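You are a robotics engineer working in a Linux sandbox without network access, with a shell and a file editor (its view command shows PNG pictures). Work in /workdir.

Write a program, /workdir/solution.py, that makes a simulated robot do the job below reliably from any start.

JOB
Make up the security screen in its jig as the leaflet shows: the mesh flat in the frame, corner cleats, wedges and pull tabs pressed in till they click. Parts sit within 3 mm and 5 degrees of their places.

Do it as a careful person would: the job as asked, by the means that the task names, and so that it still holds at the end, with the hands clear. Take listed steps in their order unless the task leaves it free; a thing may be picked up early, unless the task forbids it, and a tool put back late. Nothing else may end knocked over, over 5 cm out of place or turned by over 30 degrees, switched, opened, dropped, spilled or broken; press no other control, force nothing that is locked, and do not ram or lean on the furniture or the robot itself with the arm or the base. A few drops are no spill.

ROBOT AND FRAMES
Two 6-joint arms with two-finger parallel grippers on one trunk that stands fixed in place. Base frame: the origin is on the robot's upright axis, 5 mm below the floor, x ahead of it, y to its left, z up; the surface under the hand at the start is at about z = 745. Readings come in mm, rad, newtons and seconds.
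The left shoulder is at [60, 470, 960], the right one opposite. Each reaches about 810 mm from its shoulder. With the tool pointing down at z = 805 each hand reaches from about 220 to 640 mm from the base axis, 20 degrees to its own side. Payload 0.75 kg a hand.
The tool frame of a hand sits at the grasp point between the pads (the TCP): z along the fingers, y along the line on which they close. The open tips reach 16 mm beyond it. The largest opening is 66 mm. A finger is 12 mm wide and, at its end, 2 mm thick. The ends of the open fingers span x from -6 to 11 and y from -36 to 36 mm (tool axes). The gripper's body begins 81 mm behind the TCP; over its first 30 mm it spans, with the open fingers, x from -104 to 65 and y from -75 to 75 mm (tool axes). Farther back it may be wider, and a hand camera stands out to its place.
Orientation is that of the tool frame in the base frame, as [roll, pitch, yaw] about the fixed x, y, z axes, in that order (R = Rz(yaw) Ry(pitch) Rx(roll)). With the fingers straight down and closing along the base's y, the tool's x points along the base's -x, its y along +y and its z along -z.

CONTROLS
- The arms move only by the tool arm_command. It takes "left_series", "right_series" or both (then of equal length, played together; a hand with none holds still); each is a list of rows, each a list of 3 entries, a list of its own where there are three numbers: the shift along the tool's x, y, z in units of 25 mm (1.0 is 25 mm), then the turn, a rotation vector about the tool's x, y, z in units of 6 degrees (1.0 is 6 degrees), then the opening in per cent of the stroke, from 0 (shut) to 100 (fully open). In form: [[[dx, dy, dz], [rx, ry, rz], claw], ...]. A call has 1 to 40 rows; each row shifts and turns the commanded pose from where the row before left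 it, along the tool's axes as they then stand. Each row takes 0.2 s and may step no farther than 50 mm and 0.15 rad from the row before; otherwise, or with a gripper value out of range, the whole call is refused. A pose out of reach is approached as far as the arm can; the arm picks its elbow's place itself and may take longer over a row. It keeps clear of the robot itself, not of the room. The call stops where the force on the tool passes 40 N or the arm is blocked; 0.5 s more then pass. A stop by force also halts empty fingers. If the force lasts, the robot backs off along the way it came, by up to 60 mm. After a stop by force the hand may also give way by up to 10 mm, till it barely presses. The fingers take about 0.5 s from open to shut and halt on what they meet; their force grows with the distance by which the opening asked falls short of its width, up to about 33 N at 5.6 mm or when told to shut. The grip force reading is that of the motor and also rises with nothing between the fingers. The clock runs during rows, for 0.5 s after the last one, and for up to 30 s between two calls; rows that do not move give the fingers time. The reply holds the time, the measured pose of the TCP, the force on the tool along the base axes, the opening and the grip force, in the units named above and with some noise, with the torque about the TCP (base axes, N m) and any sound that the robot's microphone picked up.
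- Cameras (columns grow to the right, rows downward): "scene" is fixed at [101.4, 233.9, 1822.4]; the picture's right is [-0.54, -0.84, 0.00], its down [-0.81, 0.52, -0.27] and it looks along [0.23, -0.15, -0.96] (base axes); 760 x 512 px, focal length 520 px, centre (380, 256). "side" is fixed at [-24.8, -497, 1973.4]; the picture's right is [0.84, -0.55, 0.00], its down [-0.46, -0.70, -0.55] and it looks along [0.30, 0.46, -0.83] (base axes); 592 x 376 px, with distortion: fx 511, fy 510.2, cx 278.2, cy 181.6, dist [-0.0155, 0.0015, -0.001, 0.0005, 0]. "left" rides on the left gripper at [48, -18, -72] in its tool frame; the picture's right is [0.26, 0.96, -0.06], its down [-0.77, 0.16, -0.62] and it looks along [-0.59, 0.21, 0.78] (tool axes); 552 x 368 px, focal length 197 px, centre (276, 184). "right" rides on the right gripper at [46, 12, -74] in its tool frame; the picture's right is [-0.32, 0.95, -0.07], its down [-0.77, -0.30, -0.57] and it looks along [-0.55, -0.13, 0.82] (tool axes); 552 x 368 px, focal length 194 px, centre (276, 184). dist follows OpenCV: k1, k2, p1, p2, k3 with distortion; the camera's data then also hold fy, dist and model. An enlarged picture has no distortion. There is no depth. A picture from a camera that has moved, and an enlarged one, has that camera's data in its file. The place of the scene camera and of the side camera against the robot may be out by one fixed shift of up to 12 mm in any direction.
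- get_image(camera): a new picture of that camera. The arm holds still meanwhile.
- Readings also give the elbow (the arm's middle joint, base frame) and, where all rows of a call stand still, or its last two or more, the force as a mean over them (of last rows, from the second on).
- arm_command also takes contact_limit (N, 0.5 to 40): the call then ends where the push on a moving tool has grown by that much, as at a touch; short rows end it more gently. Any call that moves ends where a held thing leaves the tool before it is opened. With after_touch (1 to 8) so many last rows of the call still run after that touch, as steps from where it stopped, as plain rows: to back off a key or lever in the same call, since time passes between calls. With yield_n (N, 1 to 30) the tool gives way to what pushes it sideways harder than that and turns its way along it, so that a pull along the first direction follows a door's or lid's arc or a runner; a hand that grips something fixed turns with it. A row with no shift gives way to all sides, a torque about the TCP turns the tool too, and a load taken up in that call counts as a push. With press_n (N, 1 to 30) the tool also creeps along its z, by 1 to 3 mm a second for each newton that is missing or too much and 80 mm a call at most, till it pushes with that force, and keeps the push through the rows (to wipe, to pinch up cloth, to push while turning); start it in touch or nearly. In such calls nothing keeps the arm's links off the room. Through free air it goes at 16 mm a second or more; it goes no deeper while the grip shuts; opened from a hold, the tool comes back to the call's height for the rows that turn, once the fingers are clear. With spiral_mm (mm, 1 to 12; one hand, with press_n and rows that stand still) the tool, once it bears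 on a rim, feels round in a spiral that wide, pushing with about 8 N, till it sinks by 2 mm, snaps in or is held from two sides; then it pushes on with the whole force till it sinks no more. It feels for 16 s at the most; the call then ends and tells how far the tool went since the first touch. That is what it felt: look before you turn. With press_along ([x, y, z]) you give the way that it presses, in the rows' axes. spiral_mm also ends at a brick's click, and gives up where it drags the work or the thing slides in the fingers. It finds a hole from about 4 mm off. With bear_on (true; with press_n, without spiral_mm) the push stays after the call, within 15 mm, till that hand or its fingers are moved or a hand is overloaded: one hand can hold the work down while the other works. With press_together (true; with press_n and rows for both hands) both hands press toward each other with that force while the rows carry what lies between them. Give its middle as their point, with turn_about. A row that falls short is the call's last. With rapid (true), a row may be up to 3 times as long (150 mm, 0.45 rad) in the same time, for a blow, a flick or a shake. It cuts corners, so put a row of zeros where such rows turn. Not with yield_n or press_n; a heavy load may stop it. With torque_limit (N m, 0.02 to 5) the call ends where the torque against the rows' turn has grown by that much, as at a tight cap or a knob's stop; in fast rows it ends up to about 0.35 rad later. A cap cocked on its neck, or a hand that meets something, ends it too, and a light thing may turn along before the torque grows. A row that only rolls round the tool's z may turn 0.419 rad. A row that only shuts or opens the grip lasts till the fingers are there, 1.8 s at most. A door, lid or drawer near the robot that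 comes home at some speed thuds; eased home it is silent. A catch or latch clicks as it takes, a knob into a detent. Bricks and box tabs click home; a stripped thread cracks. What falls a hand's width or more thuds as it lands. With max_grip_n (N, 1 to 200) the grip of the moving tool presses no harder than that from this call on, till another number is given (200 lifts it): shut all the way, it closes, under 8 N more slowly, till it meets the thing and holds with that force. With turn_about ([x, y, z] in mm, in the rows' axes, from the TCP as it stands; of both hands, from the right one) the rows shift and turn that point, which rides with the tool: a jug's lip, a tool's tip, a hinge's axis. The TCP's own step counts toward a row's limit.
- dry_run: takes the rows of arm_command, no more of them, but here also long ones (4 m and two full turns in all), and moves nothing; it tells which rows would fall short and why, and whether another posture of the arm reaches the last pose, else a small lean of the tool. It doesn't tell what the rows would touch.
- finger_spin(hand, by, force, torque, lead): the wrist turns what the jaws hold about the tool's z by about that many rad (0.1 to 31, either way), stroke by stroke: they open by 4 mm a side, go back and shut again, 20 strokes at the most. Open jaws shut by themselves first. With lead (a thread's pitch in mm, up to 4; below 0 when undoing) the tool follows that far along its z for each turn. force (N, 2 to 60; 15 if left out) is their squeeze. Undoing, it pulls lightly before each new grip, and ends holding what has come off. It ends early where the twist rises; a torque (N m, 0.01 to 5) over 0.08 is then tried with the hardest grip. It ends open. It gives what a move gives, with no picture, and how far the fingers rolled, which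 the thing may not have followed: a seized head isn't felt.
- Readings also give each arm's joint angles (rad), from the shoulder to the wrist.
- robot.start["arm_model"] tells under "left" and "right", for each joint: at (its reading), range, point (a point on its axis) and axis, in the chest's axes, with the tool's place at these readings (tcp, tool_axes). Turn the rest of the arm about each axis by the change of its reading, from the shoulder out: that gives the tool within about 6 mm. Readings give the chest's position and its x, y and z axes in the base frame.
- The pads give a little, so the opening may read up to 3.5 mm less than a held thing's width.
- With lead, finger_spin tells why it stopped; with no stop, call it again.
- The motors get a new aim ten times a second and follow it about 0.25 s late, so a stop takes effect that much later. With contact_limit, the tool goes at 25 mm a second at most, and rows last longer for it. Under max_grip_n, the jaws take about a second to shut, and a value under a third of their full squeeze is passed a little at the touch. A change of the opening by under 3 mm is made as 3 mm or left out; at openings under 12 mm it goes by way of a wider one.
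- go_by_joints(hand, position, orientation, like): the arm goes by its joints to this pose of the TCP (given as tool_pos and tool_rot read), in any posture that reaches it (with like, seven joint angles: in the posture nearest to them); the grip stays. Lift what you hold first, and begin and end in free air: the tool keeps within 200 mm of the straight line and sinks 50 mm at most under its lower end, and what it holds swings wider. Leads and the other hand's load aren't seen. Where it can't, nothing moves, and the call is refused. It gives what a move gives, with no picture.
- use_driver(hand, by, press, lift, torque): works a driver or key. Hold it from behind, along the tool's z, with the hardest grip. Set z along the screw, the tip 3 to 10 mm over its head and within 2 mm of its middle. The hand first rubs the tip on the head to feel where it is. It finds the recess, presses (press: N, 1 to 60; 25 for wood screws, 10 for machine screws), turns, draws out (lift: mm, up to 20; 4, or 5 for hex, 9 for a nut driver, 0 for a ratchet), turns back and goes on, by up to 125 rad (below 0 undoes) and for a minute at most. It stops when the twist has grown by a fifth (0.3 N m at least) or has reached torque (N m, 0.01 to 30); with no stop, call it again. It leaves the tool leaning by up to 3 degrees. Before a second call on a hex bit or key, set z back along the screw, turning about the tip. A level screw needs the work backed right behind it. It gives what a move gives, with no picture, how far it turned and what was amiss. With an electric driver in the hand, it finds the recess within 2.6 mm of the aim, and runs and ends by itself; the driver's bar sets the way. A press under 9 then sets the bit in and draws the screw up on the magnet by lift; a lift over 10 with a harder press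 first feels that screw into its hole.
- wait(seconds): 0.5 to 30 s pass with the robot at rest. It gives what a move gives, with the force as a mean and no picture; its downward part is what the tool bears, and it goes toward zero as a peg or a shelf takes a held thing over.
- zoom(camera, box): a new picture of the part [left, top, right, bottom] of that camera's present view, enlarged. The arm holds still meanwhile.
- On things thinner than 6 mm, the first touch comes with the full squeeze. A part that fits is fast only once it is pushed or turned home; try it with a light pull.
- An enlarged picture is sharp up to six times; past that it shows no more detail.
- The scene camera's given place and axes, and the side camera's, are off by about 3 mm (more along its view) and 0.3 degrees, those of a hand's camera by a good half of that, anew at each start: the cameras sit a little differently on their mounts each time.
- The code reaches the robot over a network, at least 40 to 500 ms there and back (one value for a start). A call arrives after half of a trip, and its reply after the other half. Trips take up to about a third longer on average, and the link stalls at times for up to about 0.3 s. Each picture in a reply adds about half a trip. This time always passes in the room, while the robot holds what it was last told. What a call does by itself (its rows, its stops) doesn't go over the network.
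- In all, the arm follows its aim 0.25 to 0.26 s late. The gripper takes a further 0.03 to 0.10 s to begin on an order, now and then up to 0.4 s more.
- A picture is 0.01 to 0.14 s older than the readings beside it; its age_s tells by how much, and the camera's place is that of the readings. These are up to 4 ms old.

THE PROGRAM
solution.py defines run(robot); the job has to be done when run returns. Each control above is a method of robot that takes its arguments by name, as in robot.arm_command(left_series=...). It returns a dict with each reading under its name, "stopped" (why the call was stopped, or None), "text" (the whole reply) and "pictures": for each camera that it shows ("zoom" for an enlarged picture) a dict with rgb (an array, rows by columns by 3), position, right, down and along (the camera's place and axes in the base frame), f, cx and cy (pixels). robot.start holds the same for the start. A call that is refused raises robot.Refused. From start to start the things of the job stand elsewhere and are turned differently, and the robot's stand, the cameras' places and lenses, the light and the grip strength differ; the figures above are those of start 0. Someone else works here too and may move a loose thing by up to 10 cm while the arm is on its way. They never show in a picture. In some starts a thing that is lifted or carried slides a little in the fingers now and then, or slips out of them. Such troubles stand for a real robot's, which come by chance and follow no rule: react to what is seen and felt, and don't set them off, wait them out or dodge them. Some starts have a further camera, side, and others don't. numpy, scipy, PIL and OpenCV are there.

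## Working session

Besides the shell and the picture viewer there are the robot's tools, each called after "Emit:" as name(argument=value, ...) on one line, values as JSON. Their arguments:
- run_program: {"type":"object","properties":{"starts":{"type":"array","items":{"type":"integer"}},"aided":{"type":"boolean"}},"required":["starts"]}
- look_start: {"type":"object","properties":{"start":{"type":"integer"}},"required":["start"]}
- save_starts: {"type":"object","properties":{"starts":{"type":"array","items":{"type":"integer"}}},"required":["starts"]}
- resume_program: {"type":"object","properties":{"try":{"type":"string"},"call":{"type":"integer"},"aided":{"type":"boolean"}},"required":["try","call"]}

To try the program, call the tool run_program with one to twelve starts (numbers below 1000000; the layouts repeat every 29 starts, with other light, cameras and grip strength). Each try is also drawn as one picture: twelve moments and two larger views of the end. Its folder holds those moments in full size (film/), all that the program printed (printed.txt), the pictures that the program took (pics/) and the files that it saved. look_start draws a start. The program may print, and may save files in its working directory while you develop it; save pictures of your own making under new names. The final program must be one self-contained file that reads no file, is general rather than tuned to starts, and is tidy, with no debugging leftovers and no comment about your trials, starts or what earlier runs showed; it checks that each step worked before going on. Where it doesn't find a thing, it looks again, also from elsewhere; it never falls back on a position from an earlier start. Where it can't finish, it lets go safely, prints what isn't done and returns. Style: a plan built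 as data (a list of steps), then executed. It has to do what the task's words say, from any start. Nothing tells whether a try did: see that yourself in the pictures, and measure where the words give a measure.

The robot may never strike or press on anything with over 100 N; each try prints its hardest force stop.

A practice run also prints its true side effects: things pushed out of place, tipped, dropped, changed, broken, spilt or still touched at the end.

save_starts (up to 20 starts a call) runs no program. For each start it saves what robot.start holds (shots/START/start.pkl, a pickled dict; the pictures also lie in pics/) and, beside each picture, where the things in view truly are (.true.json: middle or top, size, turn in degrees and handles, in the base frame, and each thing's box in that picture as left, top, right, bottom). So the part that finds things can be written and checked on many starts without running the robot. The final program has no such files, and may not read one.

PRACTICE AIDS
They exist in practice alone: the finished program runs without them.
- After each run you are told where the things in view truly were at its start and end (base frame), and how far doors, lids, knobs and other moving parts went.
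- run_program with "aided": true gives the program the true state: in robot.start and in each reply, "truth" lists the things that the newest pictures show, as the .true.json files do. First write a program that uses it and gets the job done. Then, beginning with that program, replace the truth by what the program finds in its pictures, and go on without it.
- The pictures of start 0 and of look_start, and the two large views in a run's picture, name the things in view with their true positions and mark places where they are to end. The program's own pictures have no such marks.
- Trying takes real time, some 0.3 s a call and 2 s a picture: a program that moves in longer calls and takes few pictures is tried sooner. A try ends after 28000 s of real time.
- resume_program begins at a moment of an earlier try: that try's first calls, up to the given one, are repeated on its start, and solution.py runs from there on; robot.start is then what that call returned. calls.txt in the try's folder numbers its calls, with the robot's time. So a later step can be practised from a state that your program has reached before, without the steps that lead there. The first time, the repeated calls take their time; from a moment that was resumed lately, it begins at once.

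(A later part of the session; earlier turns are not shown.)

```bash
cd /workdir && cat tools/sheet.py | head -30; python3 tools/sheet.py 044_start458 421 423 451 454 482 485; ls runs/044_start458 runs/044_start458/film; sed -n 430,450p runs/044_start458/calls.txt
```

```text
import sys,glob,os
from PIL import Image, ImageDraw
run=sys.argv[1]; fs=[glob.glob(f'/workdir/runs/{run}/pics/{int(n):03d}_*.png')[0] for n in sys.argv[2:]]
s=Image.new('RGB',(3*510,((len(fs)+2)//3)*340))
for k,f in enumerate(fs):
    i=Image.open(f).resize((510,340),Image.LANCZOS); ImageDraw.Draw(i).text((4,4),os.path.basename(f)); s.paste(i,((k%3)*510,(k//3)*340))
s.save('/tmp/a.png')
runs/044_start458:
calls.txt
film
film.png
pics
printed.txt
solution.py

runs/044_start458/film:
00_0s.png
01_66s.png
02_122s.png
03_235s.png
04_428s.png
05_578s.png
06_734s.png
07_843s.png
08_1024s.png
09_1299s.png
10_1423s.png
11_1574s.png
430 922.7 s go_by_joints
431 929.5 s arm_command
432 930.0 s get_image
433 935.7 s arm_command
434 937.5 s arm_command
435 938.0 s get_image
436 940.6 s arm_command
437 942.2 s arm_command
438 944.5 s arm_command
439 946.6 s arm_command
440 948.6 s arm_command
441 950.0 s arm_command
442 951.8 s arm_command
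443 953.2 s arm_command
444 955.0 s arm_command
445 962.6 s arm_command
446 963.1 s get_image
447 964.0 s zoom
448 966.9 s zoom
449 967.9 s zoom
450 968.9 s zoom
```

View /tmp/a.png

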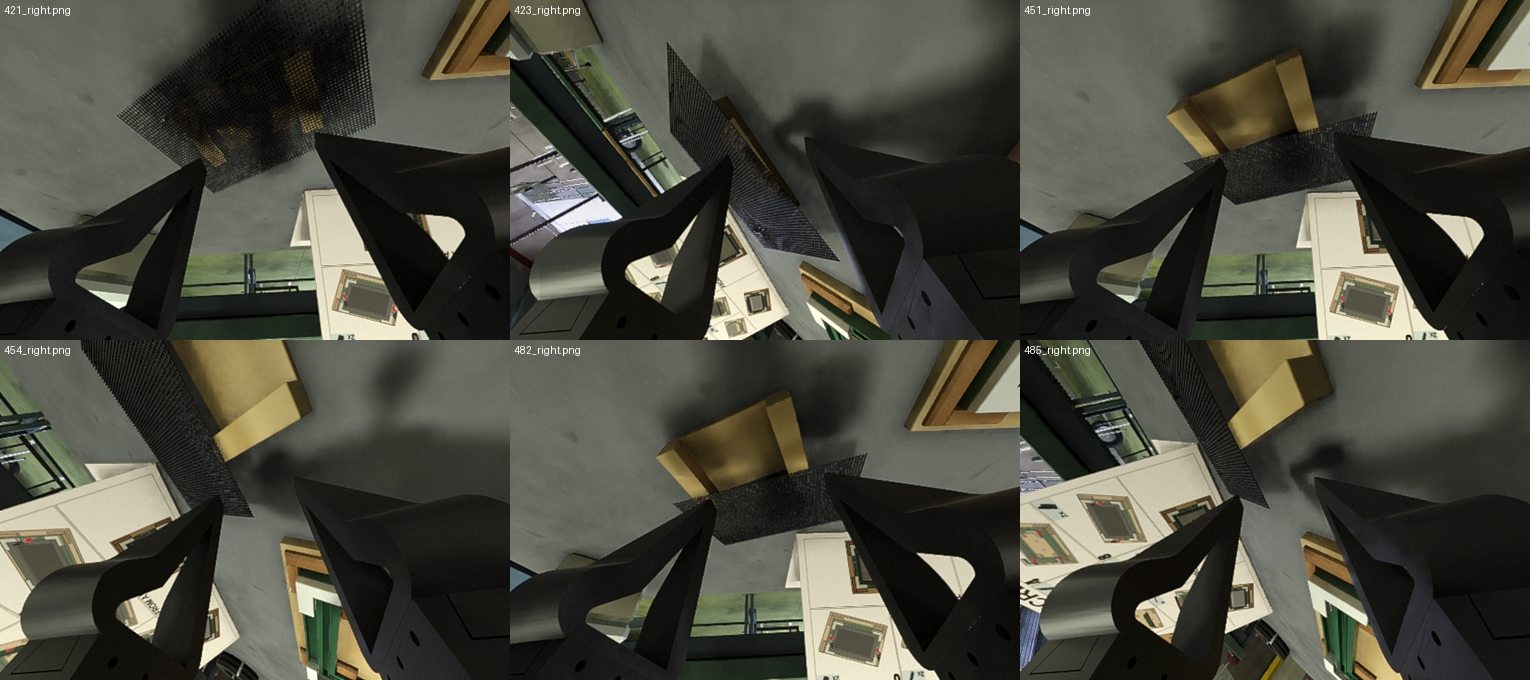

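```bash
cd /workdir && cat src/f_arm.py
```

```text
# ---------------------------------------------------------------- moving an arm

def stride(first, second):
    """The length of a step between two tool poses; a turn counts like the arc of a 330 mm lever."""
    twist = twist_between(first, second)
    return max(np.linalg.norm(twist[:3]), 330 * np.linalg.norm(twist[3:]))


def along_pads(pose):
    """The steepest way up that keeps the pads of a tool in this pose in their planes."""
    return unit(Z - pose[2, 1] * pose[:3, 1])


class Arm:
    """One arm with its gripper and camera.  Poses are the tool's true ones, on the scene camera's map.

    Friction makes each joint trail its command by a lag that depends on the way it last moved; the lags are
    learnt as the arm goes and added to the commands.  The joints are springs, so a force is a further offset.
    """
    STROKE, READING_SIGNS = 65.9, {'left': (-1, 1, 1, -1, 1, -1), 'right': 1}
    FAST, BRISK, SLOW = 36.0, 15.0, 5.0
    HOOK = np.array([14, 26, 24, 24, 24, 26]) / 1000
    LAG_LIMIT = np.array([25, 55, 55, 60, 45, 35]) / 1000
    STIFFNESS = np.array([100, 260, 200, 25, 100, 18]) * 1000.0

    def __init__(self, robot, side):
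        self.robot, self.side = robot, side
        self.joints = self.width = self.force = self.hemmed = None
        self.clicks, self.knocks, self.adrift = 0, 0, True
        self.note(robot.start)
        self.aim, self.opening = chain(side, self.joints)[0], self.STROKE
        self.calibration = Calibration(side, inv(self.aim) @ View(robot.start['pictures'][side]).told)
        self.lags = np.array([[-5, -30, -13, -2, -3, -5], [5, -5, -2, 2, 3, 5]]) / 1000
        self.ways = np.zeros(6)
        self.load = self.load_in_tool = self.load_width = None

    def note(self, reply):
        """Takes in the readings; gives the reason if the robot stopped."""
        pose = shift(reply[f'{self.side}_tool_pos'])
        pose[:3, :3] = Rotation.from_euler('xyz', reply[f'{self.side}_tool_rot']).as_matrix()
        self.joints, self.width = joints_of(self.side, pose), reply[f'{self.side}_grip_width']
        self.force = reply[f'{self.side}_force']
        self.clicks += bool(re.search('heard.*(snap|click)', reply['text']))
        self.adrift |= 'out of reach' in reply['text']
        self.hemmed = "the robot's body" in reply['text']
        return reply['stopped']

    @property
    def pose(self):
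        return self.calibration.tool(self.joints)

    @property
    def tip(self):
        return apply(self.pose, TIP)

    @property
    def fingers(self):
        return Body(finger_shape(round(2 * self.width) / 2), self.pose)

    def joints_for(self, pose):
        return np.clip(self.calibration.joints(pose), JOINT_LOW, JOINT_HIGH)

    def check_reach(self, pose, tolerance):
        if stride(self.calibration.tool(self.joints_for(pose)), pose) > tolerance:
            raise Trouble(f'the {self.side} arm does not reach that far')

    def give(self, force):
        """The offsets of the joints' commands that make the fingertips push with this force."""
        pose, rates = chain(self.side, self.joints)
        return rates.T @ np.r_[force, np.cross(pose[:3, :3] @ TIP, force)] / self.STIFFNESS

    def lose_aim(self):
        self.aim, self.adrift = chain(self.side, self.joints + self.lags.mean(0))[0], True

    def anchor(self):
        """Restates the commanded pose, which a stop leaves unknown.  The tool has to be in free air."""
        if self.adrift:
            self.lose_aim()
            angles = Rotation.from_matrix(self.aim[:3, :3]).as_euler('xyz')
            posture = np.insert(self.joints * self.READING_SIGNS[self.side], 2, 0)
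            with contextlib.suppress(self.robot.Refused):
                self.adrift = bool(self.note(self.robot.go_by_joints(
                    hand=self.side, position=self.aim[:3, 3].tolist(), orientation=angles.tolist(), like=posture.tolist())))

    def send(self, aims, touching=False):
        """Commands these poses in turn; tells whether all went through.  Only an intended touch may stop them."""
        rows, claw = [], float(np.clip(100 * self.opening / self.STROKE, 0, 100))
        for aim in aims:
            count = int(stride(self.aim, aim) / 48) + 1
            for step in [twist_between(self.aim, aim) / count] * count:
                row, self.aim = inv(self.aim) @ twisted(self.aim, step), twisted(self.aim, step)
                rows.append([(row[:3, 3] / 25).tolist(), (rotvec(row) / (6 * DEG)).tolist(), claw])
        for first in range(0, len(rows), 40):
            stop = self.note(self.robot.arm_command(**{f'{self.side}_series': rows[first:first + 40]})) or ''
            if stop:
                self.lose_aim()
            if self.load and ('left the tool' in stop or self.width < max(self.load_width - 4, 0.3)):
                thing, self.load = self.load, None
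                raise Lost(thing, 'slipped out of the fingers')
            if stop and not touching and 'left the tool' not in stop:
                self.knocks += 1
                raise Trouble(f'the {self.side} arm was {stop.split(";")[0]}')
            if stop:
                return False
        return True

    def follow(self, *legs, force=np.zeros(3), touching=False):
        """Goes straight in joint space along legs of (joints, mm a row)."""
        start, aims, give = self.joints, [], self.give(force)
        for end, pace in legs:
            poses = [chain(self.side, joints)[0] for joints in np.linspace(start, end, 5)]
            count = max(1, round(4 * max(map(stride, poses, poses[1:])) / pace))
            for joints in np.linspace(start, end, count + 1)[1:]:
                self.ways = np.clip(self.ways + (end - start) / count / 0.0015, -1, 1)
                lag = self.lags.mean(0) + self.ways * (self.lags[1] - self.lags[0]) / 2
                aims.append(chain(self.side, joints + lag + give)[0])
            start = end
        return self.send(aims, touching)

    def arrive(self, pose, legs=()):
        """Comes down on the pose through free air with every joint on the move, and learns the lags from it."""
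        goal = self.joints_for(pose)
        back = self.joints_for(shift(14 * Z) @ pose) - goal
        rising = (back < 0.004).astype(int)
        hook = goal + (1 - 2 * rising) * np.maximum(np.abs(back), self.HOOK)
        self.anchor()
        self.follow(*legs, (hook, self.BRISK), (hook, self.BRISK), (goal, 9.0))
        miss = goal - self.joints
        if np.abs(miss).max() > 0.08 or self.force[2] > 11:
            self.knocks, self.adrift = self.knocks + 1, True
            raise Trouble(f'the {self.side} arm did not get where it was sent')
        if not self.adrift:
            change = np.clip(miss, -0.015, 0.015) * np.where(rising == [[0], [1]], 0.6, 0.2)
            self.lags = np.clip(self.lags + change, -self.LAG_LIMIT, self.LAG_LIMIT)
            self.adrift = (np.abs(self.lags) == self.LAG_LIMIT).any()

    def settle(self, pose, points, tolerance):
        """Repeats the arrival until these points of the tool frame lie within the tolerance, which widens."""
        self.check_reach(pose, 8.0)
        for attempt in range(16):
            if (apart(self.pose, pose, points) < np.multiply(tolerance, 1.14 ** attempt)).all():
                return
            self.arrive(pose)
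        raise Trouble(f'the {self.side} arm does not come to rest where it should')

    def glide(self, step, pace=SLOW):
        """Shifts the tool in a straight line; it may touch things on the way."""
        count = int(np.linalg.norm(step) / 25) + 1
        legs = [(self.joints_for(shift(step * (k + 1) / count) @ self.pose), pace) for k in range(count)]
        return self.follow(*legs, touching=True)

    def stand_off(self):
        """Gets the hand away from the robot's plinth, where most moves would be held back."""
        for step in ((12, 0, 3), (15, 0, 12), (20, 0, 20)):
            if plinth_room(self.side, self.joints[None])[0] < 1 or self.hemmed:
                self.glide(np.array(step))

    def rise(self):
        self.glide(32 * along_pads(self.pose), 8.0)

    def sink(self, depth, up=Z):
        """Lowers the fingertips by this much, or till they bear lightly on something."""
        height = self.tip[2] - depth
        going = self.glide(-depth * up / up[2])
        for _ in range(2):
            if going and self.tip[2] > height + 1.0 and self.force[2] < 9:
                going = self.send([shift(max(height - self.tip[2], -2.5) * Z) @ self.aim], touching=True)

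    def press(self, most):
        """Bears down ever harder, up to about this force or till something clicks, and lets off again."""
        start, give, clicks, tip = joints_of(self.side, self.aim), self.give(-Z), self.clicks, self.tip
        for force in np.linspace(0, most, int(np.ceil(most / 6)) + 1)[1:]:
            if not self.send([chain(self.side, start + (force - less) * give)[0] for less in (2.5, 0)], touching=True):
                return self.clicks > clicks
            if self.clicks > clicks or np.linalg.norm(self.tip - tip) > 9:
                break
        self.send([chain(self.side, start + share * force * give)[0] for share in (0.6, 0.3, 0)], touching=True)
        return self.clicks > clicks

    def drag(self, pose, load, most=8.0):
        """Takes the tool to the pose while it bears on something, pulling as much as friction asks, up to the most."""
        goal, pull = apply(pose, TIP), np.zeros(3)
        way = unit((goal - self.tip) * (1, 1, 0))
        for _ in range(10 + int(np.linalg.norm(goal - self.tip) / 8)):
            tip, left = self.tip, twist_between(self.pose, pose, self.tip) * (1, 1, 0, 1, 1, 1)
            step = left * min(1, 15 / max(np.linalg.norm(left[:3]), 1))
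            joints = self.joints_for(twisted(self.pose, step, tip))
            if not self.follow((joints, self.SLOW), force=pull - load * Z, touching=True):
                return
            short = (tip + step[:3] - self.tip) * (1, 1, 0)
            pull += unit(short) * min(0.5 + 0.2 * np.linalg.norm(short), 1.5) * most / 8
            if (goal - self.tip) @ way < 0.4 or np.linalg.norm(pull) > most or abs(goal - self.tip)[2] > 9:
                break
        self.follow((self.joints, self.SLOW), force=-load * Z, touching=True)

    def grip(self, opening):
        self.opening = opening
        self.send([self.aim] * 2)

    def lift(self, thing, in_tool, width):
        self.load, self.load_in_tool, self.load_width = thing, in_tool, width
        thing.merit, thing.unclear, thing.handled = max(thing.merit, SURE), False, True
        self.glide(35 * Z, 9.0)

    def release(self):
        """Eases off, opens the fingers and lifts them clear."""
        if self.load:
            self.load.pose, self.load = self.pose @ self.load_in_tool, None
        self.opening = max(self.width + 8, 21 * (self.width > 3))
        self.follow(*[(self.joints, self.SLOW)] * 2, touching=True)
        self.rise()

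    def sweep(self, poses, openings):
        for pose, self.opening in zip(poses, openings):
            self.follow((self.joints_for(pose), 9.0))

    def picture(self):
        view = View(self.robot.get_image(camera=self.side)['pictures'][self.side])
        self.joints = joints_of(self.side, view.told @ inv(self.calibration.mount))
        view.pose = self.camera(self.calibration.values)
        self.calibration.wander(self.pose[:3, 3])
        return view

    def camera(self, values):
        return self.calibration.camera(self.joints, values)

    def learn_fingers(self, view):
        """Finds the camera's place on the gripper from how it sees the fingers."""
        tips, roots = (Body(finger_shape(self.width, FINGER_SECTIONS[k:k + 2]), np.eye(4)) for k in (0, 1))
        self.calibration.learn(view, self.calibration.camera_in_tool, TIP, [tips], [roots], doubt_of(0.5, 0.2))
```

```bash
cd /workdir && cat src/d_bench.py
```

```text
# ---------------------------------------------------------------- what lies on the bench

# faces: the ways a part can lie, the usual ones first; tint: the weights of log colour that make it stand out.
Kind = namedtuple('Kind', 'name shape outline count symmetric tint faces rare_faces')
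YELLOWISH, GREENISH, LIGHT, DIM = (1.0, 0.3, -0.9), (-1.3, 1.4, -0.25), (0.3, 0.3, 0.3), (-0.35, -0.2, -0.05)
TABLE_HEIGHT, OVERHANG = 742.0, 25.0
CERTAIN, SURE, LIKELY = 1.3, 1.05, 0.75
UNDRAWN = {'board': 1.0, 'mesh': 0.62}  # These don't look like their drawings, so their likeness is taken for granted.
HALF_TURN = turn(np.pi * Z)


def rolled(*angles):
    return [turn(angle * DEG * X) for angle in angles]


def trapezium(length, width, mitre=0.0):
    x, y = length / 2, width / 2
    return np.array([(-x, -y), (x, -y), (x - mitre, y), (mitre - x, y), (-x, -y)])


def part_kinds(scale):
    """The kinds of loose things, the large ones first."""
    angle = np.array([(-24, -24), (24, -24), (24, -9), (-9, -9), (-9, 24), (-24, 24), (-24, -24)])
    flat, toppled, anyhow = (rolled(0), []), (rolled(0), rolled(180, 90, -90)), (rolled(0, 49, 90, 180), [])
    rows = (('board', board_solids(), trapezium(140, 156), 1, True, YELLOWISH, *flat),
            ('mesh', mesh_solids(), trapezium(178, 118), 1, True, DIM, *flat),
            ('long bar', bar_solids(FRAME_LONG, False), trapezium(239, 36, 36), 2, False, GREENISH, *toppled),
            ('short bar', bar_solids(FRAME_SHORT, True), trapezium(179, 36, 36), 2, False, GREENISH, *toppled),
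            ('long wedge', wedge_solids(103.5, 92), trapezium(207, 16), 2, True, DIM, *anyhow),
            ('short wedge', wedge_solids(57, 56.4), trapezium(114, 16), 2, True, DIM, *anyhow),
            ('cleat', cleat_solids(), angle, 4, False, LIGHT, *toppled),
            ('tab', tab_solids(), trapezium(28, 28), 2, True, DIM, rolled(90, 0), []))
    return {name: Kind(name, Shape(solids, scale), outline * scale, *rest) for name, solids, outline, *rest in rows}


class Thing:
    """A loose thing, with the covariance of its pose about its middle and how well its model fitted the picture."""

    def __init__(self, kind, pose, doubt, merit=SURE):
        self.kind, self.pose, self.doubt, self.merit = kind, pose, doubt, merit
        self.clicked = self.seated = self.unclear = self.handled = False

    @property
    def body(self):
        return Body(self.kind.shape, self.pose)

    @property
    def middle(self):
        return apply(self.pose, self.kind.shape.middle)


def corners_of(body):
    return apply(body.pose, body.shape.corners)


def lying(shape, face, x, y, yaw, floor):
    """The pose of a shape that lies on the given face, with its middle above (x, y)."""
    pose = turn(yaw * Z) @ face @ shift(-shape.middle)
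    return shift(x, y, floor - apply(pose, shape.corners)[:, 2].min()) @ pose


class Plan:
    """A picture as seen from straight above, for finding outlines."""
    STEP, CORNER, SIZE = 2.5, np.array([100.0, -800.0]), (340, 640)
    PLACES = np.moveaxis(np.indices(SIZE), 0, -1) * STEP + CORNER

    def __init__(self, view, beyond_table):
        self.view, self.height = view, TABLE_HEIGHT + 10
        pixels = view.project(np.dstack([self.PLACES, np.full(self.SIZE, self.height)]))[0]
        tones = cv2.GaussianBlur(np.log(sample(view.rgb, pixels) + 20), (0, 0), 0.9)
        reach = np.min([np.linalg.norm(self.PLACES - point[:2], axis=2) for point in SHOULDERS.values()], 0)
        self.shown = view.shows(pixels) & ~beyond_table
        self.free = self.shown & (reach < 780) & (np.abs(self.PLACES - (600, 30)) < (405, 660)).all(2)
        self.contrast = cv2.morphologyEx(tones, cv2.MORPH_GRADIENT, np.ones((3, 3))).max(2)
        self.even = self.free & (self.contrast < 0.12)
        self.cast = np.median(tones[self.even], axis=0) if self.even.any() else np.zeros(3, np.float32)
        self.tones, self.ground = tones - self.cast, np.full(self.SIZE, -0.08, np.float32)
        self.change, self.changed = np.zeros(self.SIZE, np.float32), np.zeros(self.SIZE, bool)
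        self.murky = np.zeros(self.SIZE, bool)  # Where dark parts show only as a change.

    @classmethod
    def cells(cls, points):
        return np.round((points[..., :2] - cls.CORNER) / cls.STEP).astype(np.int32)

    @classmethod
    def area(cls, points):
        """The cells within the hull of the points."""
        mask = np.zeros(cls.SIZE, np.uint8)
        return cv2.fillConvexPoly(mask, cv2.convexHull(cls.cells(points)[:, ::-1]), 1).astype(bool)

    @classmethod
    def read(cls, grid, points):
        return grid[tuple(np.moveaxis(np.clip(cls.cells(points), 0, np.subtract(cls.SIZE, 1)), -1, 0))]

    def lifted(self, place, height):
        """Where a thing that shows at this place of the plan really is, if it is that high."""
        eye = self.view.pose[:3, 3]
        return eye[:2] + (place - eye[:2]) * (eye[2] - height) / (eye[2] - self.height)

    def beyond_table(self):
        """The cells too far outside the hull of the even patches that have the table's colour for a part to jut over."""
        count, labels = cv2.connectedComponents(cv2.erode(np.uint8(self.even), np.ones((7, 7))))
        grey = [k for k in range(1, count) if np.ptp(np.median(self.tones[labels == k], axis=0)) < 0.18]
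        table = self.area(self.PLACES[np.isin(labels, grey)])
        return cv2.distanceTransform(np.uint8(~table), cv2.DIST_L2, 5) * self.STEP > 13 + OVERHANG

    def compare(self, earlier):
        """Marks the cells around which things look otherwise than in an earlier plan."""
        change = self.tones - earlier.tones
        change -= np.median(change[self.free], axis=0)
        self.change = np.abs(change - cv2.blur(np.clip(change, -0.05, 0.05), (61, 61))).mean(2)
        self.changed = cv2.blur(np.float32(self.change > 0.08), (11, 11)) > 0.1

    def cover(self, body, but=False):
        """Rules out what the body hides."""
        eye, corners = self.view.pose[:3, 3], corners_of(body)
        stretch = (eye[2] - self.height) / np.maximum(eye[2] - corners[:, 2:], 20)
        self.free &= ~self.area(eye + (corners - eye) * stretch) | but

    def note(self, thing):
        """Takes in a known thing.  Wedges lie on the board, and a dropped part may lie on the mesh or the frame."""
        if thing.kind.name == 'board':
            self.ground[self.area(corners_of(thing.body))] = -0.4
        elif thing.merit >= SURE or thing.seated:
            self.cover(thing.body, self.changed & (thing.seated or thing.kind.name == 'mesh'))

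    def outlines(self, corners, tint, count, yaws, where=True, rims=False):
        """The best (score, place, yaw) at which a line through the corners shows, with the tint to its left.

        With rims, the tint may also be in the line alone.
        """
        slope = np.array(np.gradient(np.maximum(self.tones @ np.float32(tint), self.ground)))
        slope = np.where(self.murky & (tint == DIM), np.gradient(np.maximum(self.change, 0.05)), slope)
        slope *= self.shown / np.sqrt((slope ** 2).sum(0) + 0.02 ** 2)
        radius = np.linalg.norm(corners, axis=1).max()
        rim = int(radius / self.STEP) + 3
        slope = np.pad(slope, ((0, 0), (rim, rim), (rim, rim)))
        best, angles = np.zeros(self.SIZE, np.float32), np.zeros(self.SIZE)
        for yaw in np.arange(*yaws, 3.5 / radius):
            turned, sides = np.asarray(corners) @ turn(yaw * Z)[:2, :2].T, []
            for a, b in zip(turned, turned[1:]):
                inward = np.float32(unit(b - a)[::-1] * (-1, 1))
                field = inward[0] * slope[0] + inward[1] * slope[1]
                if rims:
                    field = np.maximum(field, -0.8 * np.roll(field, -np.round(1.6 * inward).astype(int), (0, 1)))
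                points = np.linspace(a, b, 4 + int(np.linalg.norm(b - a) / 22))[1:-1] - inward
                cells = np.round(points / self.STEP).astype(int) + rim
                sides.append(sum(field[i:i + self.SIZE[0], j:j + self.SIZE[1]] for i, j in cells) / len(cells))
            score = 0.6 * sum(sides) / len(sides) + 0.4 * np.minimum.reduce(sides)
            angles[score > best] = yaw
            best = np.maximum(best, score)
        best, found = (best + 0.2 * self.changed) * self.free * where, []
        for _ in range(count):
            cell = np.unravel_index(best.argmax(), self.SIZE)
            found.append((best[cell], self.PLACES[cell], angles[cell]))
            best[np.linalg.norm(self.PLACES - self.PLACES[cell], axis=2) < 15] = 0
        return found


def overlap(*things):
    """The share of the smaller of two things' footprints that lies within the other."""
    first, second = (Plan.area(corners_of(thing.body)) for thing in things)
    return (first & second).sum() / max(min(first.sum(), second.sum()), 1)


class Bench:
    """The jig and the things around it, as the scene camera shows them."""

    def __init__(self, robot):
        self.robot = robot
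        self.things, self.lost, self.vain_searches = [], [], Counter()
        self.fixtures = {f'trunk {k}': Body(Shape([solid]), np.eye(4)) for k, solid in enumerate(trunk_solids())}
        self.overview = self.latest = self.earlier = self.scale = self.kinds = self.footprints = None
        self.beyond_table = np.zeros(Plan.SIZE, bool)

    @property
    def jig(self):
        return self.fixtures['jig'].pose

    def bodies(self, *but):
        return [*self.fixtures.values(), *(thing.body for thing in self.things if thing not in but)]

    def of_kind(self, name):
        return [thing for thing in self.things if thing.kind.name == name]

    def loose(self, name):
        return [thing for thing in self.of_kind(name) if not thing.seated]

    def on_jig(self, point):
        return (np.abs(apply(inv(self.jig), point)) < self.fixtures['jig'].shape.high)[:2].all()

    def from_edge(self, point):
        """How far the point is from the edge of the table."""
        return Plan.STEP * Plan.read(cv2.distanceTransform(np.uint8(~self.beyond_table), cv2.DIST_L2, 5), point) - OVERHANG

    def in_board(self, kind, pose):
        """Whether this is the pose of a wedge that stands in a groove of the board."""
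        places = [inv(board.pose) @ pose for board in self.of_kind('board') if 'wedge' in kind.name]
        return any(place[2, 2] > 0.97 and abs(wrap(4 * heading(place))) < 4 * 8 * DEG
                   and np.abs(place[:2, 3]).max() < 86 * self.scale for place in places)

    def lose(self, thing):
        self.things.remove(thing)
        self.lost.append(thing)

    def start_over(self, wanted):
        """After a vain search, forgets the doubtful parts: one of them may have been taken for the wanted one."""
        self.vain_searches[wanted] += 1
        self.things = [thing for thing in self.things if thing.seated or thing.merit >= CERTAIN or thing.kind.name in UNDRAWN]

    def times_lost(self, thing):
        return sum(other.kind is thing.kind and np.linalg.norm(other.middle - thing.middle) < 10 for other in self.lost)

    def prepared(self, view, kind, point):
        return view.woven(point) if kind.name == 'mesh' else view

    def look(self):
        self.overview = View(self.robot.get_image(camera='scene')['pictures']['scene'])
        return Plan(self.overview, self.beyond_table)

    def close_up(self, point, radius):
        view = self.overview
        pixel, depth = view.project(point)
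        half = view.size * np.clip(view.focal * (radius + 15) / depth / view.size[1], 1 / 12, 1 / 2)
        pixel = np.clip(pixel, half, view.size - half)
        box = np.clip(np.r_[pixel - half, pixel + half], 0, np.tile(view.size, 2))
        return View(self.robot.zoom(camera='scene', box=box.tolist())['pictures']['zoom'])

    def find_jig(self):
        """Finds the jig, whose apparent size gives the size of all parts, and the leaflet behind it."""
        plan, trials = self.look(), []
        for scale in (0.94, 0.98, 1.02, 1.06):
            trials.append((*plan.outlines(trapezium(280, 220) * scale, YELLOWISH, 1, (0, np.pi))[0], scale))
        _, place, yaw, scale = max(trials, key=lambda trial: trial[0])
        pose = shift(*place, TABLE_HEIGHT + PLATE * scale) @ turn((yaw - np.pi) * Z)
        view = self.close_up(pose[:3, 3], 185)
        eye = view.pose[:3, 3]
        for size in (5.0, 1.0):
            ray = np.r_[unit(pose[:3, 3] - eye), 0, 0, 0] * 5 * size
            doubt = doubt_of(size, (0.02, 0.02, 0.3 * size)) + np.outer(ray, ray)
            found = match([(view, [])], [Body(Shape(jig_solids(), scale), pose)], pose[:3, 3], doubt)
            pose = found.motion @ pose
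            ratio = (eye[2] - TABLE_HEIGHT) / (eye[2] - pose[2, 3] + PLATE * scale)
            pose[:3, 3], scale = eye + ratio * (pose[:3, 3] - eye), scale * ratio
        if found.share < 0.35:
            raise Trouble('the jig is not to be seen')
        self.scale, self.kinds, self.beyond_table = scale, part_kinds(scale), plan.beyond_table()
        self.fixtures['jig'] = Body(Shape(jig_solids(), scale), pose)

        behind = (plan.PLACES - pose[:2, 3]) @ pose[:2, :2]
        where = (np.abs(behind[..., 0]) < 250) & (behind[..., 1] > 110) & (behind[..., 1] < 330)
        lower_edge = [(x, 0) for x in (-215, -100, 0, 100, 215)]
        score, place, yaw = plan.outlines(lower_edge, LIGHT, 1, (-120 * DEG, -60 * DEG), where)[0]
        if score > 0.2:
            self.fixtures['leaflet'] = Body(Shape(leaflet_solids()), shift(*place, TABLE_HEIGHT) @ turn(yaw * Z))

    def floor_under(self, points, *but):
        bodies = [body for body in self.bodies(*but) if body is not self.fixtures.get('leaflet')]
        return heights_under(points, bodies, TABLE_HEIGHT)

    def free_places(self, thing, face):
        """Poses in which the thing could lie firmly on the table or on the work, and how awkward they are."""
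        shape, jig = thing.kind.shape, self.fixtures['jig']
        worktop, work, heights = Plan.area(self.footprints), Plan.area(corners_of(jig)), np.full(Plan.SIZE, TABLE_HEIGHT)
        heights[work] = self.floor_under(Plan.PLACES[work], thing)
        for body in self.bodies(thing, *(other for other in self.things if other.seated)):
            if body is not jig:
                heights[Plan.area(corners_of(body))] = np.inf
        explained = cv2.dilate(np.uint8(work | Plan.area(corners_of(thing.body))), np.ones((13, 13)))
        strange = cv2.dilate(np.uint8(self.latest.contrast > 0.2) * (1 - explained), np.ones((7, 7)))
        points = shape.points[np.argsort(shape.rank)[:60]]
        spread = apply(lying(shape, face, 0, 0, 0, 0), points)[:, :2]
        ends = np.c_[spread > 0.4 * spread.max(0), spread < 0.4 * spread.min(0)]
        found = []
        for level in (0, PLATE, PLATE + STOP_HEIGHT, PLATE + BAR_HEIGHT):
            floor = TABLE_HEIGHT + level * self.scale
            room = cv2.distanceTransform(np.uint8(heights < floor + 1), cv2.DIST_L2, 3) * Plan.STEP * worktop
            middles = Plan.PLACES[::6, ::6][((room > 10) & (work | (level == 0)))[::6, ::6]]
            poses = np.array([lying(shape, face, 0, 0, yaw * DEG, floor) for yaw in range(0, 360, 10)])
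            poses = (np.array([shift(x, y, 0) for x, y in middles]).reshape(-1, 1, 4, 4) @ poses).reshape(-1, 4, 4)
            outline = points @ poses[:, :2, :3].transpose(0, 2, 1) + poses[:, None, :2, 3]
            least, borne = Plan.read(room, outline).min(1), Plan.read(heights, outline) > floor - 1
            hidden = (level > 0) * (0.5 + 9 * thing.unclear) + 3 * (level > PLATE + STOP_HEIGHT and thing.kind.tint == DIM)
            costs = (np.linalg.norm(poses[:, :2, 3] - self.jig[:2, 3], axis=1) / 1500 + hidden
                     + 2 * np.maximum(1 - least / 40, 0) ** 2 + 0.8 * (1 - borne.mean(1))
                     + 6 * Plan.read(strange, outline).any(1))
            firm = (least > 8) & (borne @ ends).all(1)
            found.append((poses[firm], costs[firm]))
        return (np.concatenate(column) for column in zip(*found))

    def support(self, kind, face, place, yaw):
        """The height of what a thing at this place would lie on, and whether it would lie level."""
        shape = kind.shape
        if kind.name == 'board':
            return TABLE_HEIGHT, True
        if kind.name == 'mesh':
            return TABLE_HEIGHT + REST_HEIGHT, True
        pose = lying(shape, face, *place, yaw, TABLE_HEIGHT)
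        if self.in_board(kind, pose):
            return TABLE_HEIGHT + BOARD_FLOOR * self.scale, True
        low, floor, high = np.percentile(self.floor_under(apply(pose, shape.points[shape.rank < 0.1])), (20, 75, 92))
        return floor, high - low < 1

    def examine(self, plan, kind, place, yaw, faces):
        """Takes a closer look at an outline; gives the thing in the pose that fits best."""
        shape, trials, sight, view = kind.shape, [], None, None
        for face in faces:
            floor, level = self.support(kind, face, place, yaw)
            lean = 1.0 if level else 4.0
            x, y = plan.lifted(place, floor + 0.7 * np.ptp(apply(face, shape.corners)[:, 2]))
            if not view:
                sight = self.close_up([x, y, floor], shape.radius) if plan.view is self.overview else plan.view
                view = self.prepared(sight, kind, [x, y, floor])
                view.glaring = kind.tint == GREENISH and plan.read(cv2.blur(plan.tones, (7, 7)), place).mean() > -0.3
            ways = 4 if shape.radius < 45 or kind.name == 'board' else 2
            for way in range(ways // 2 if kind.symmetric and abs(face[2, 2]) > 0.99 else ways):
                pose = lying(shape, face, x, y, yaw + way * 2 * np.pi / ways, floor)
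                axes = turn(heading(pose) * Z)
                roll = 4.0 if kind.name == 'tab' else 0.5 * lean ** 2
                slack = 9.0 if kind.name in UNDRAWN else 4.0
                doubt = doubt_of((slack, slack, 0.2 * lean ** 2), (roll, 0.1 * lean ** 2, 220 / shape.radius), axes)
                found = match([(view, self.bodies())], [Body(shape, pose)], apply(pose, shape.middle), doubt)
                doubt = doubt_of((1.5 * lean, 1.5 * lean, lean), (2 * roll + 2, lean, 50 / shape.radius), axes)
                thing = Thing(kind, found.motion @ pose, doubt)
                like = UNDRAWN.get(kind.name) or likeness(sight, thing.body, self.bodies(), TABLE_HEIGHT, plan.cast)
                thing.merit = min(like + found.share, 5 * like) * ~Plan.read(self.beyond_table, thing.middle)
                thing.unclear = kind.tint == DIM and (not level or self.on_jig(thing.middle))
                trials.append((like + found.share / 2 + 0.02 * (face is kind.faces[0]), thing))
            if level and floor > TABLE_HEIGHT + 1 and trials[0][1].merit > SURE:
                break
        return max(trials, key=lambda trial: trial[0])[1]

    def missing(self, kind):
        return len(self.of_kind(kind.name)) < kind.count

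    def candidates(self, plan, kind, where):
        """Adds the missing things of this kind that the plan shows beyond doubt; gives the doubtful ones."""
        for thing in self.things:
            plan.note(thing)
        doubtful, yaws = [], (0, np.pi * (2 - kind.symmetric))
        for score, place, yaw in plan.outlines(kind.outline, kind.tint, 12, yaws, where, kind.name not in UNDRAWN):
            if score > 0.4 and self.missing(kind) and plan.read(plan.free, place):
                thing = self.examine(plan, kind, place, yaw, kind.faces)
                if thing.merit < LIKELY and score > 0.7 and kind.rare_faces:
                    thing = self.examine(plan, kind, place, yaw, kind.faces + kind.rare_faces)
                telling = np.clip(score - 0.78, 0, 0.17) * (thing.unclear and plan.read(plan.murky, place))
                thing.merit += min(score, 1) - 0.8 + 5 * telling - 0.1 * self.times_lost(thing)
                if thing.merit >= (SURE if kind.name in UNDRAWN else CERTAIN):
                    self.things.append(thing)
                    plan.note(thing)
                elif thing.merit > LIKELY - 0.1 * self.vain_searches[kind.name]:
                    doubtful.append(thing)
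        return doubtful

    def fill_in(self, doubtful):
        """Takes the best of the doubtful things for those that are missing, unless another part lies there."""
        for thing in sorted(doubtful, key=lambda thing: -thing.merit - thing.kind.shape.radius / 200):
            rivals = [other for other in self.things if not (other.seated or {thing.kind.name, other.kind.name} & {*UNDRAWN})]
            if self.missing(thing.kind) and all(overlap(thing, other) < 0.4 for other in rivals):
                self.things.append(thing)

    def find(self, plan, wanted, elsewhere=False):
        """Looks for the wanted kind all over the plan, and for other missing things in the given cells."""
        doubtful = [thing for thing in self.loose(wanted) if thing.merit < SURE]
        self.things = [thing for thing in self.things if thing not in doubtful]
        for kind in self.kinds.values():
            where = kind.name == wanted or elsewhere
            found = self.candidates(plan, kind, where) if self.missing(kind) and np.any(where) else []
            if kind.name in UNDRAWN:
                self.fill_in(found)
            else:
                doubtful += found
        self.fill_in(doubtful)

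    def mesh_on_frame(self, margin=0.0):
        """The pose of the mesh against the frame, taken to lie half sunk into its recess; None if it isn't there."""
        shape, pose = self.kinds['mesh'].shape, self.jig @ shift((BAR_LEDGE + BAR_HEIGHT) / 2 * self.scale * Z)
        view = self.close_up(pose[:3, 3], shape.radius + margin)
        pose, share = match_weave(view, Body(shape, pose))
        frame = [thing.body for thing in self.things if thing.seated]
        if share < 0.33 or not frame:
            return None
        sights = [(view, [Body(shape, pose), self.fixtures['jig']])]
        return inv(match(sights, frame, self.jig[:3, 3], doubt_of((1.5, 1.5, 0.01), (0.01, 0.01, 0.5))).motion) @ pose

    def survey(self, wanted, anew):
        """Looks for the wanted kind, and for other things where something has changed since the last look anew.

        Things on the jig are left as they are known, as the hands have seen them better.
        """
        def holds_good(thing):
            moved = plan.changed[Plan.area(corners_of(thing.body))].mean() > 0.1
            return self.on_jig(thing.middle) or not moved and (thing.merit >= SURE or thing.kind.name != wanted)

        plan, work = self.look(), Plan.area(corners_of(self.fixtures['jig']))
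        plan.compare(self.latest or plan)
        self.things, self.latest = list(filter(holds_good, self.things)), plan
        plan.compare(self.earlier or plan)
        plan.murky = work & (not anew)
        boards = set(self.of_kind('board'))
        if 'leaflet' in self.fixtures:
            plan.cover(self.fixtures['leaflet'])
        if wanted == 'mesh' and not self.of_kind('mesh'):
            pose = self.mesh_on_frame()
            self.things += [Thing(self.kinds['mesh'], pose, doubt_of(2, 1))] * (pose is not None)
        self.find(plan, wanted, not self.earlier or plan.changed)
        for board in set(self.of_kind('board')) - boards:
            self.things.remove(board)
            self.things.append(self.examine(plan, board.kind, board.middle[:2], heading(board.pose), rolled(0)))
        if anew or not self.earlier:
            self.earlier = plan
        for mesh in self.of_kind('mesh'):
            under = shift(*mesh.middle[:2], TABLE_HEIGHT) @ turn(heading(mesh.pose) * Z)
            self.fixtures.setdefault('rest', Body(Shape(rest_solids()), under))
        if self.footprints is None:
            self.footprints = np.vstack([corners_of(self.fixtures['jig']), *(corners_of(t.body) for t in self.things)])
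```

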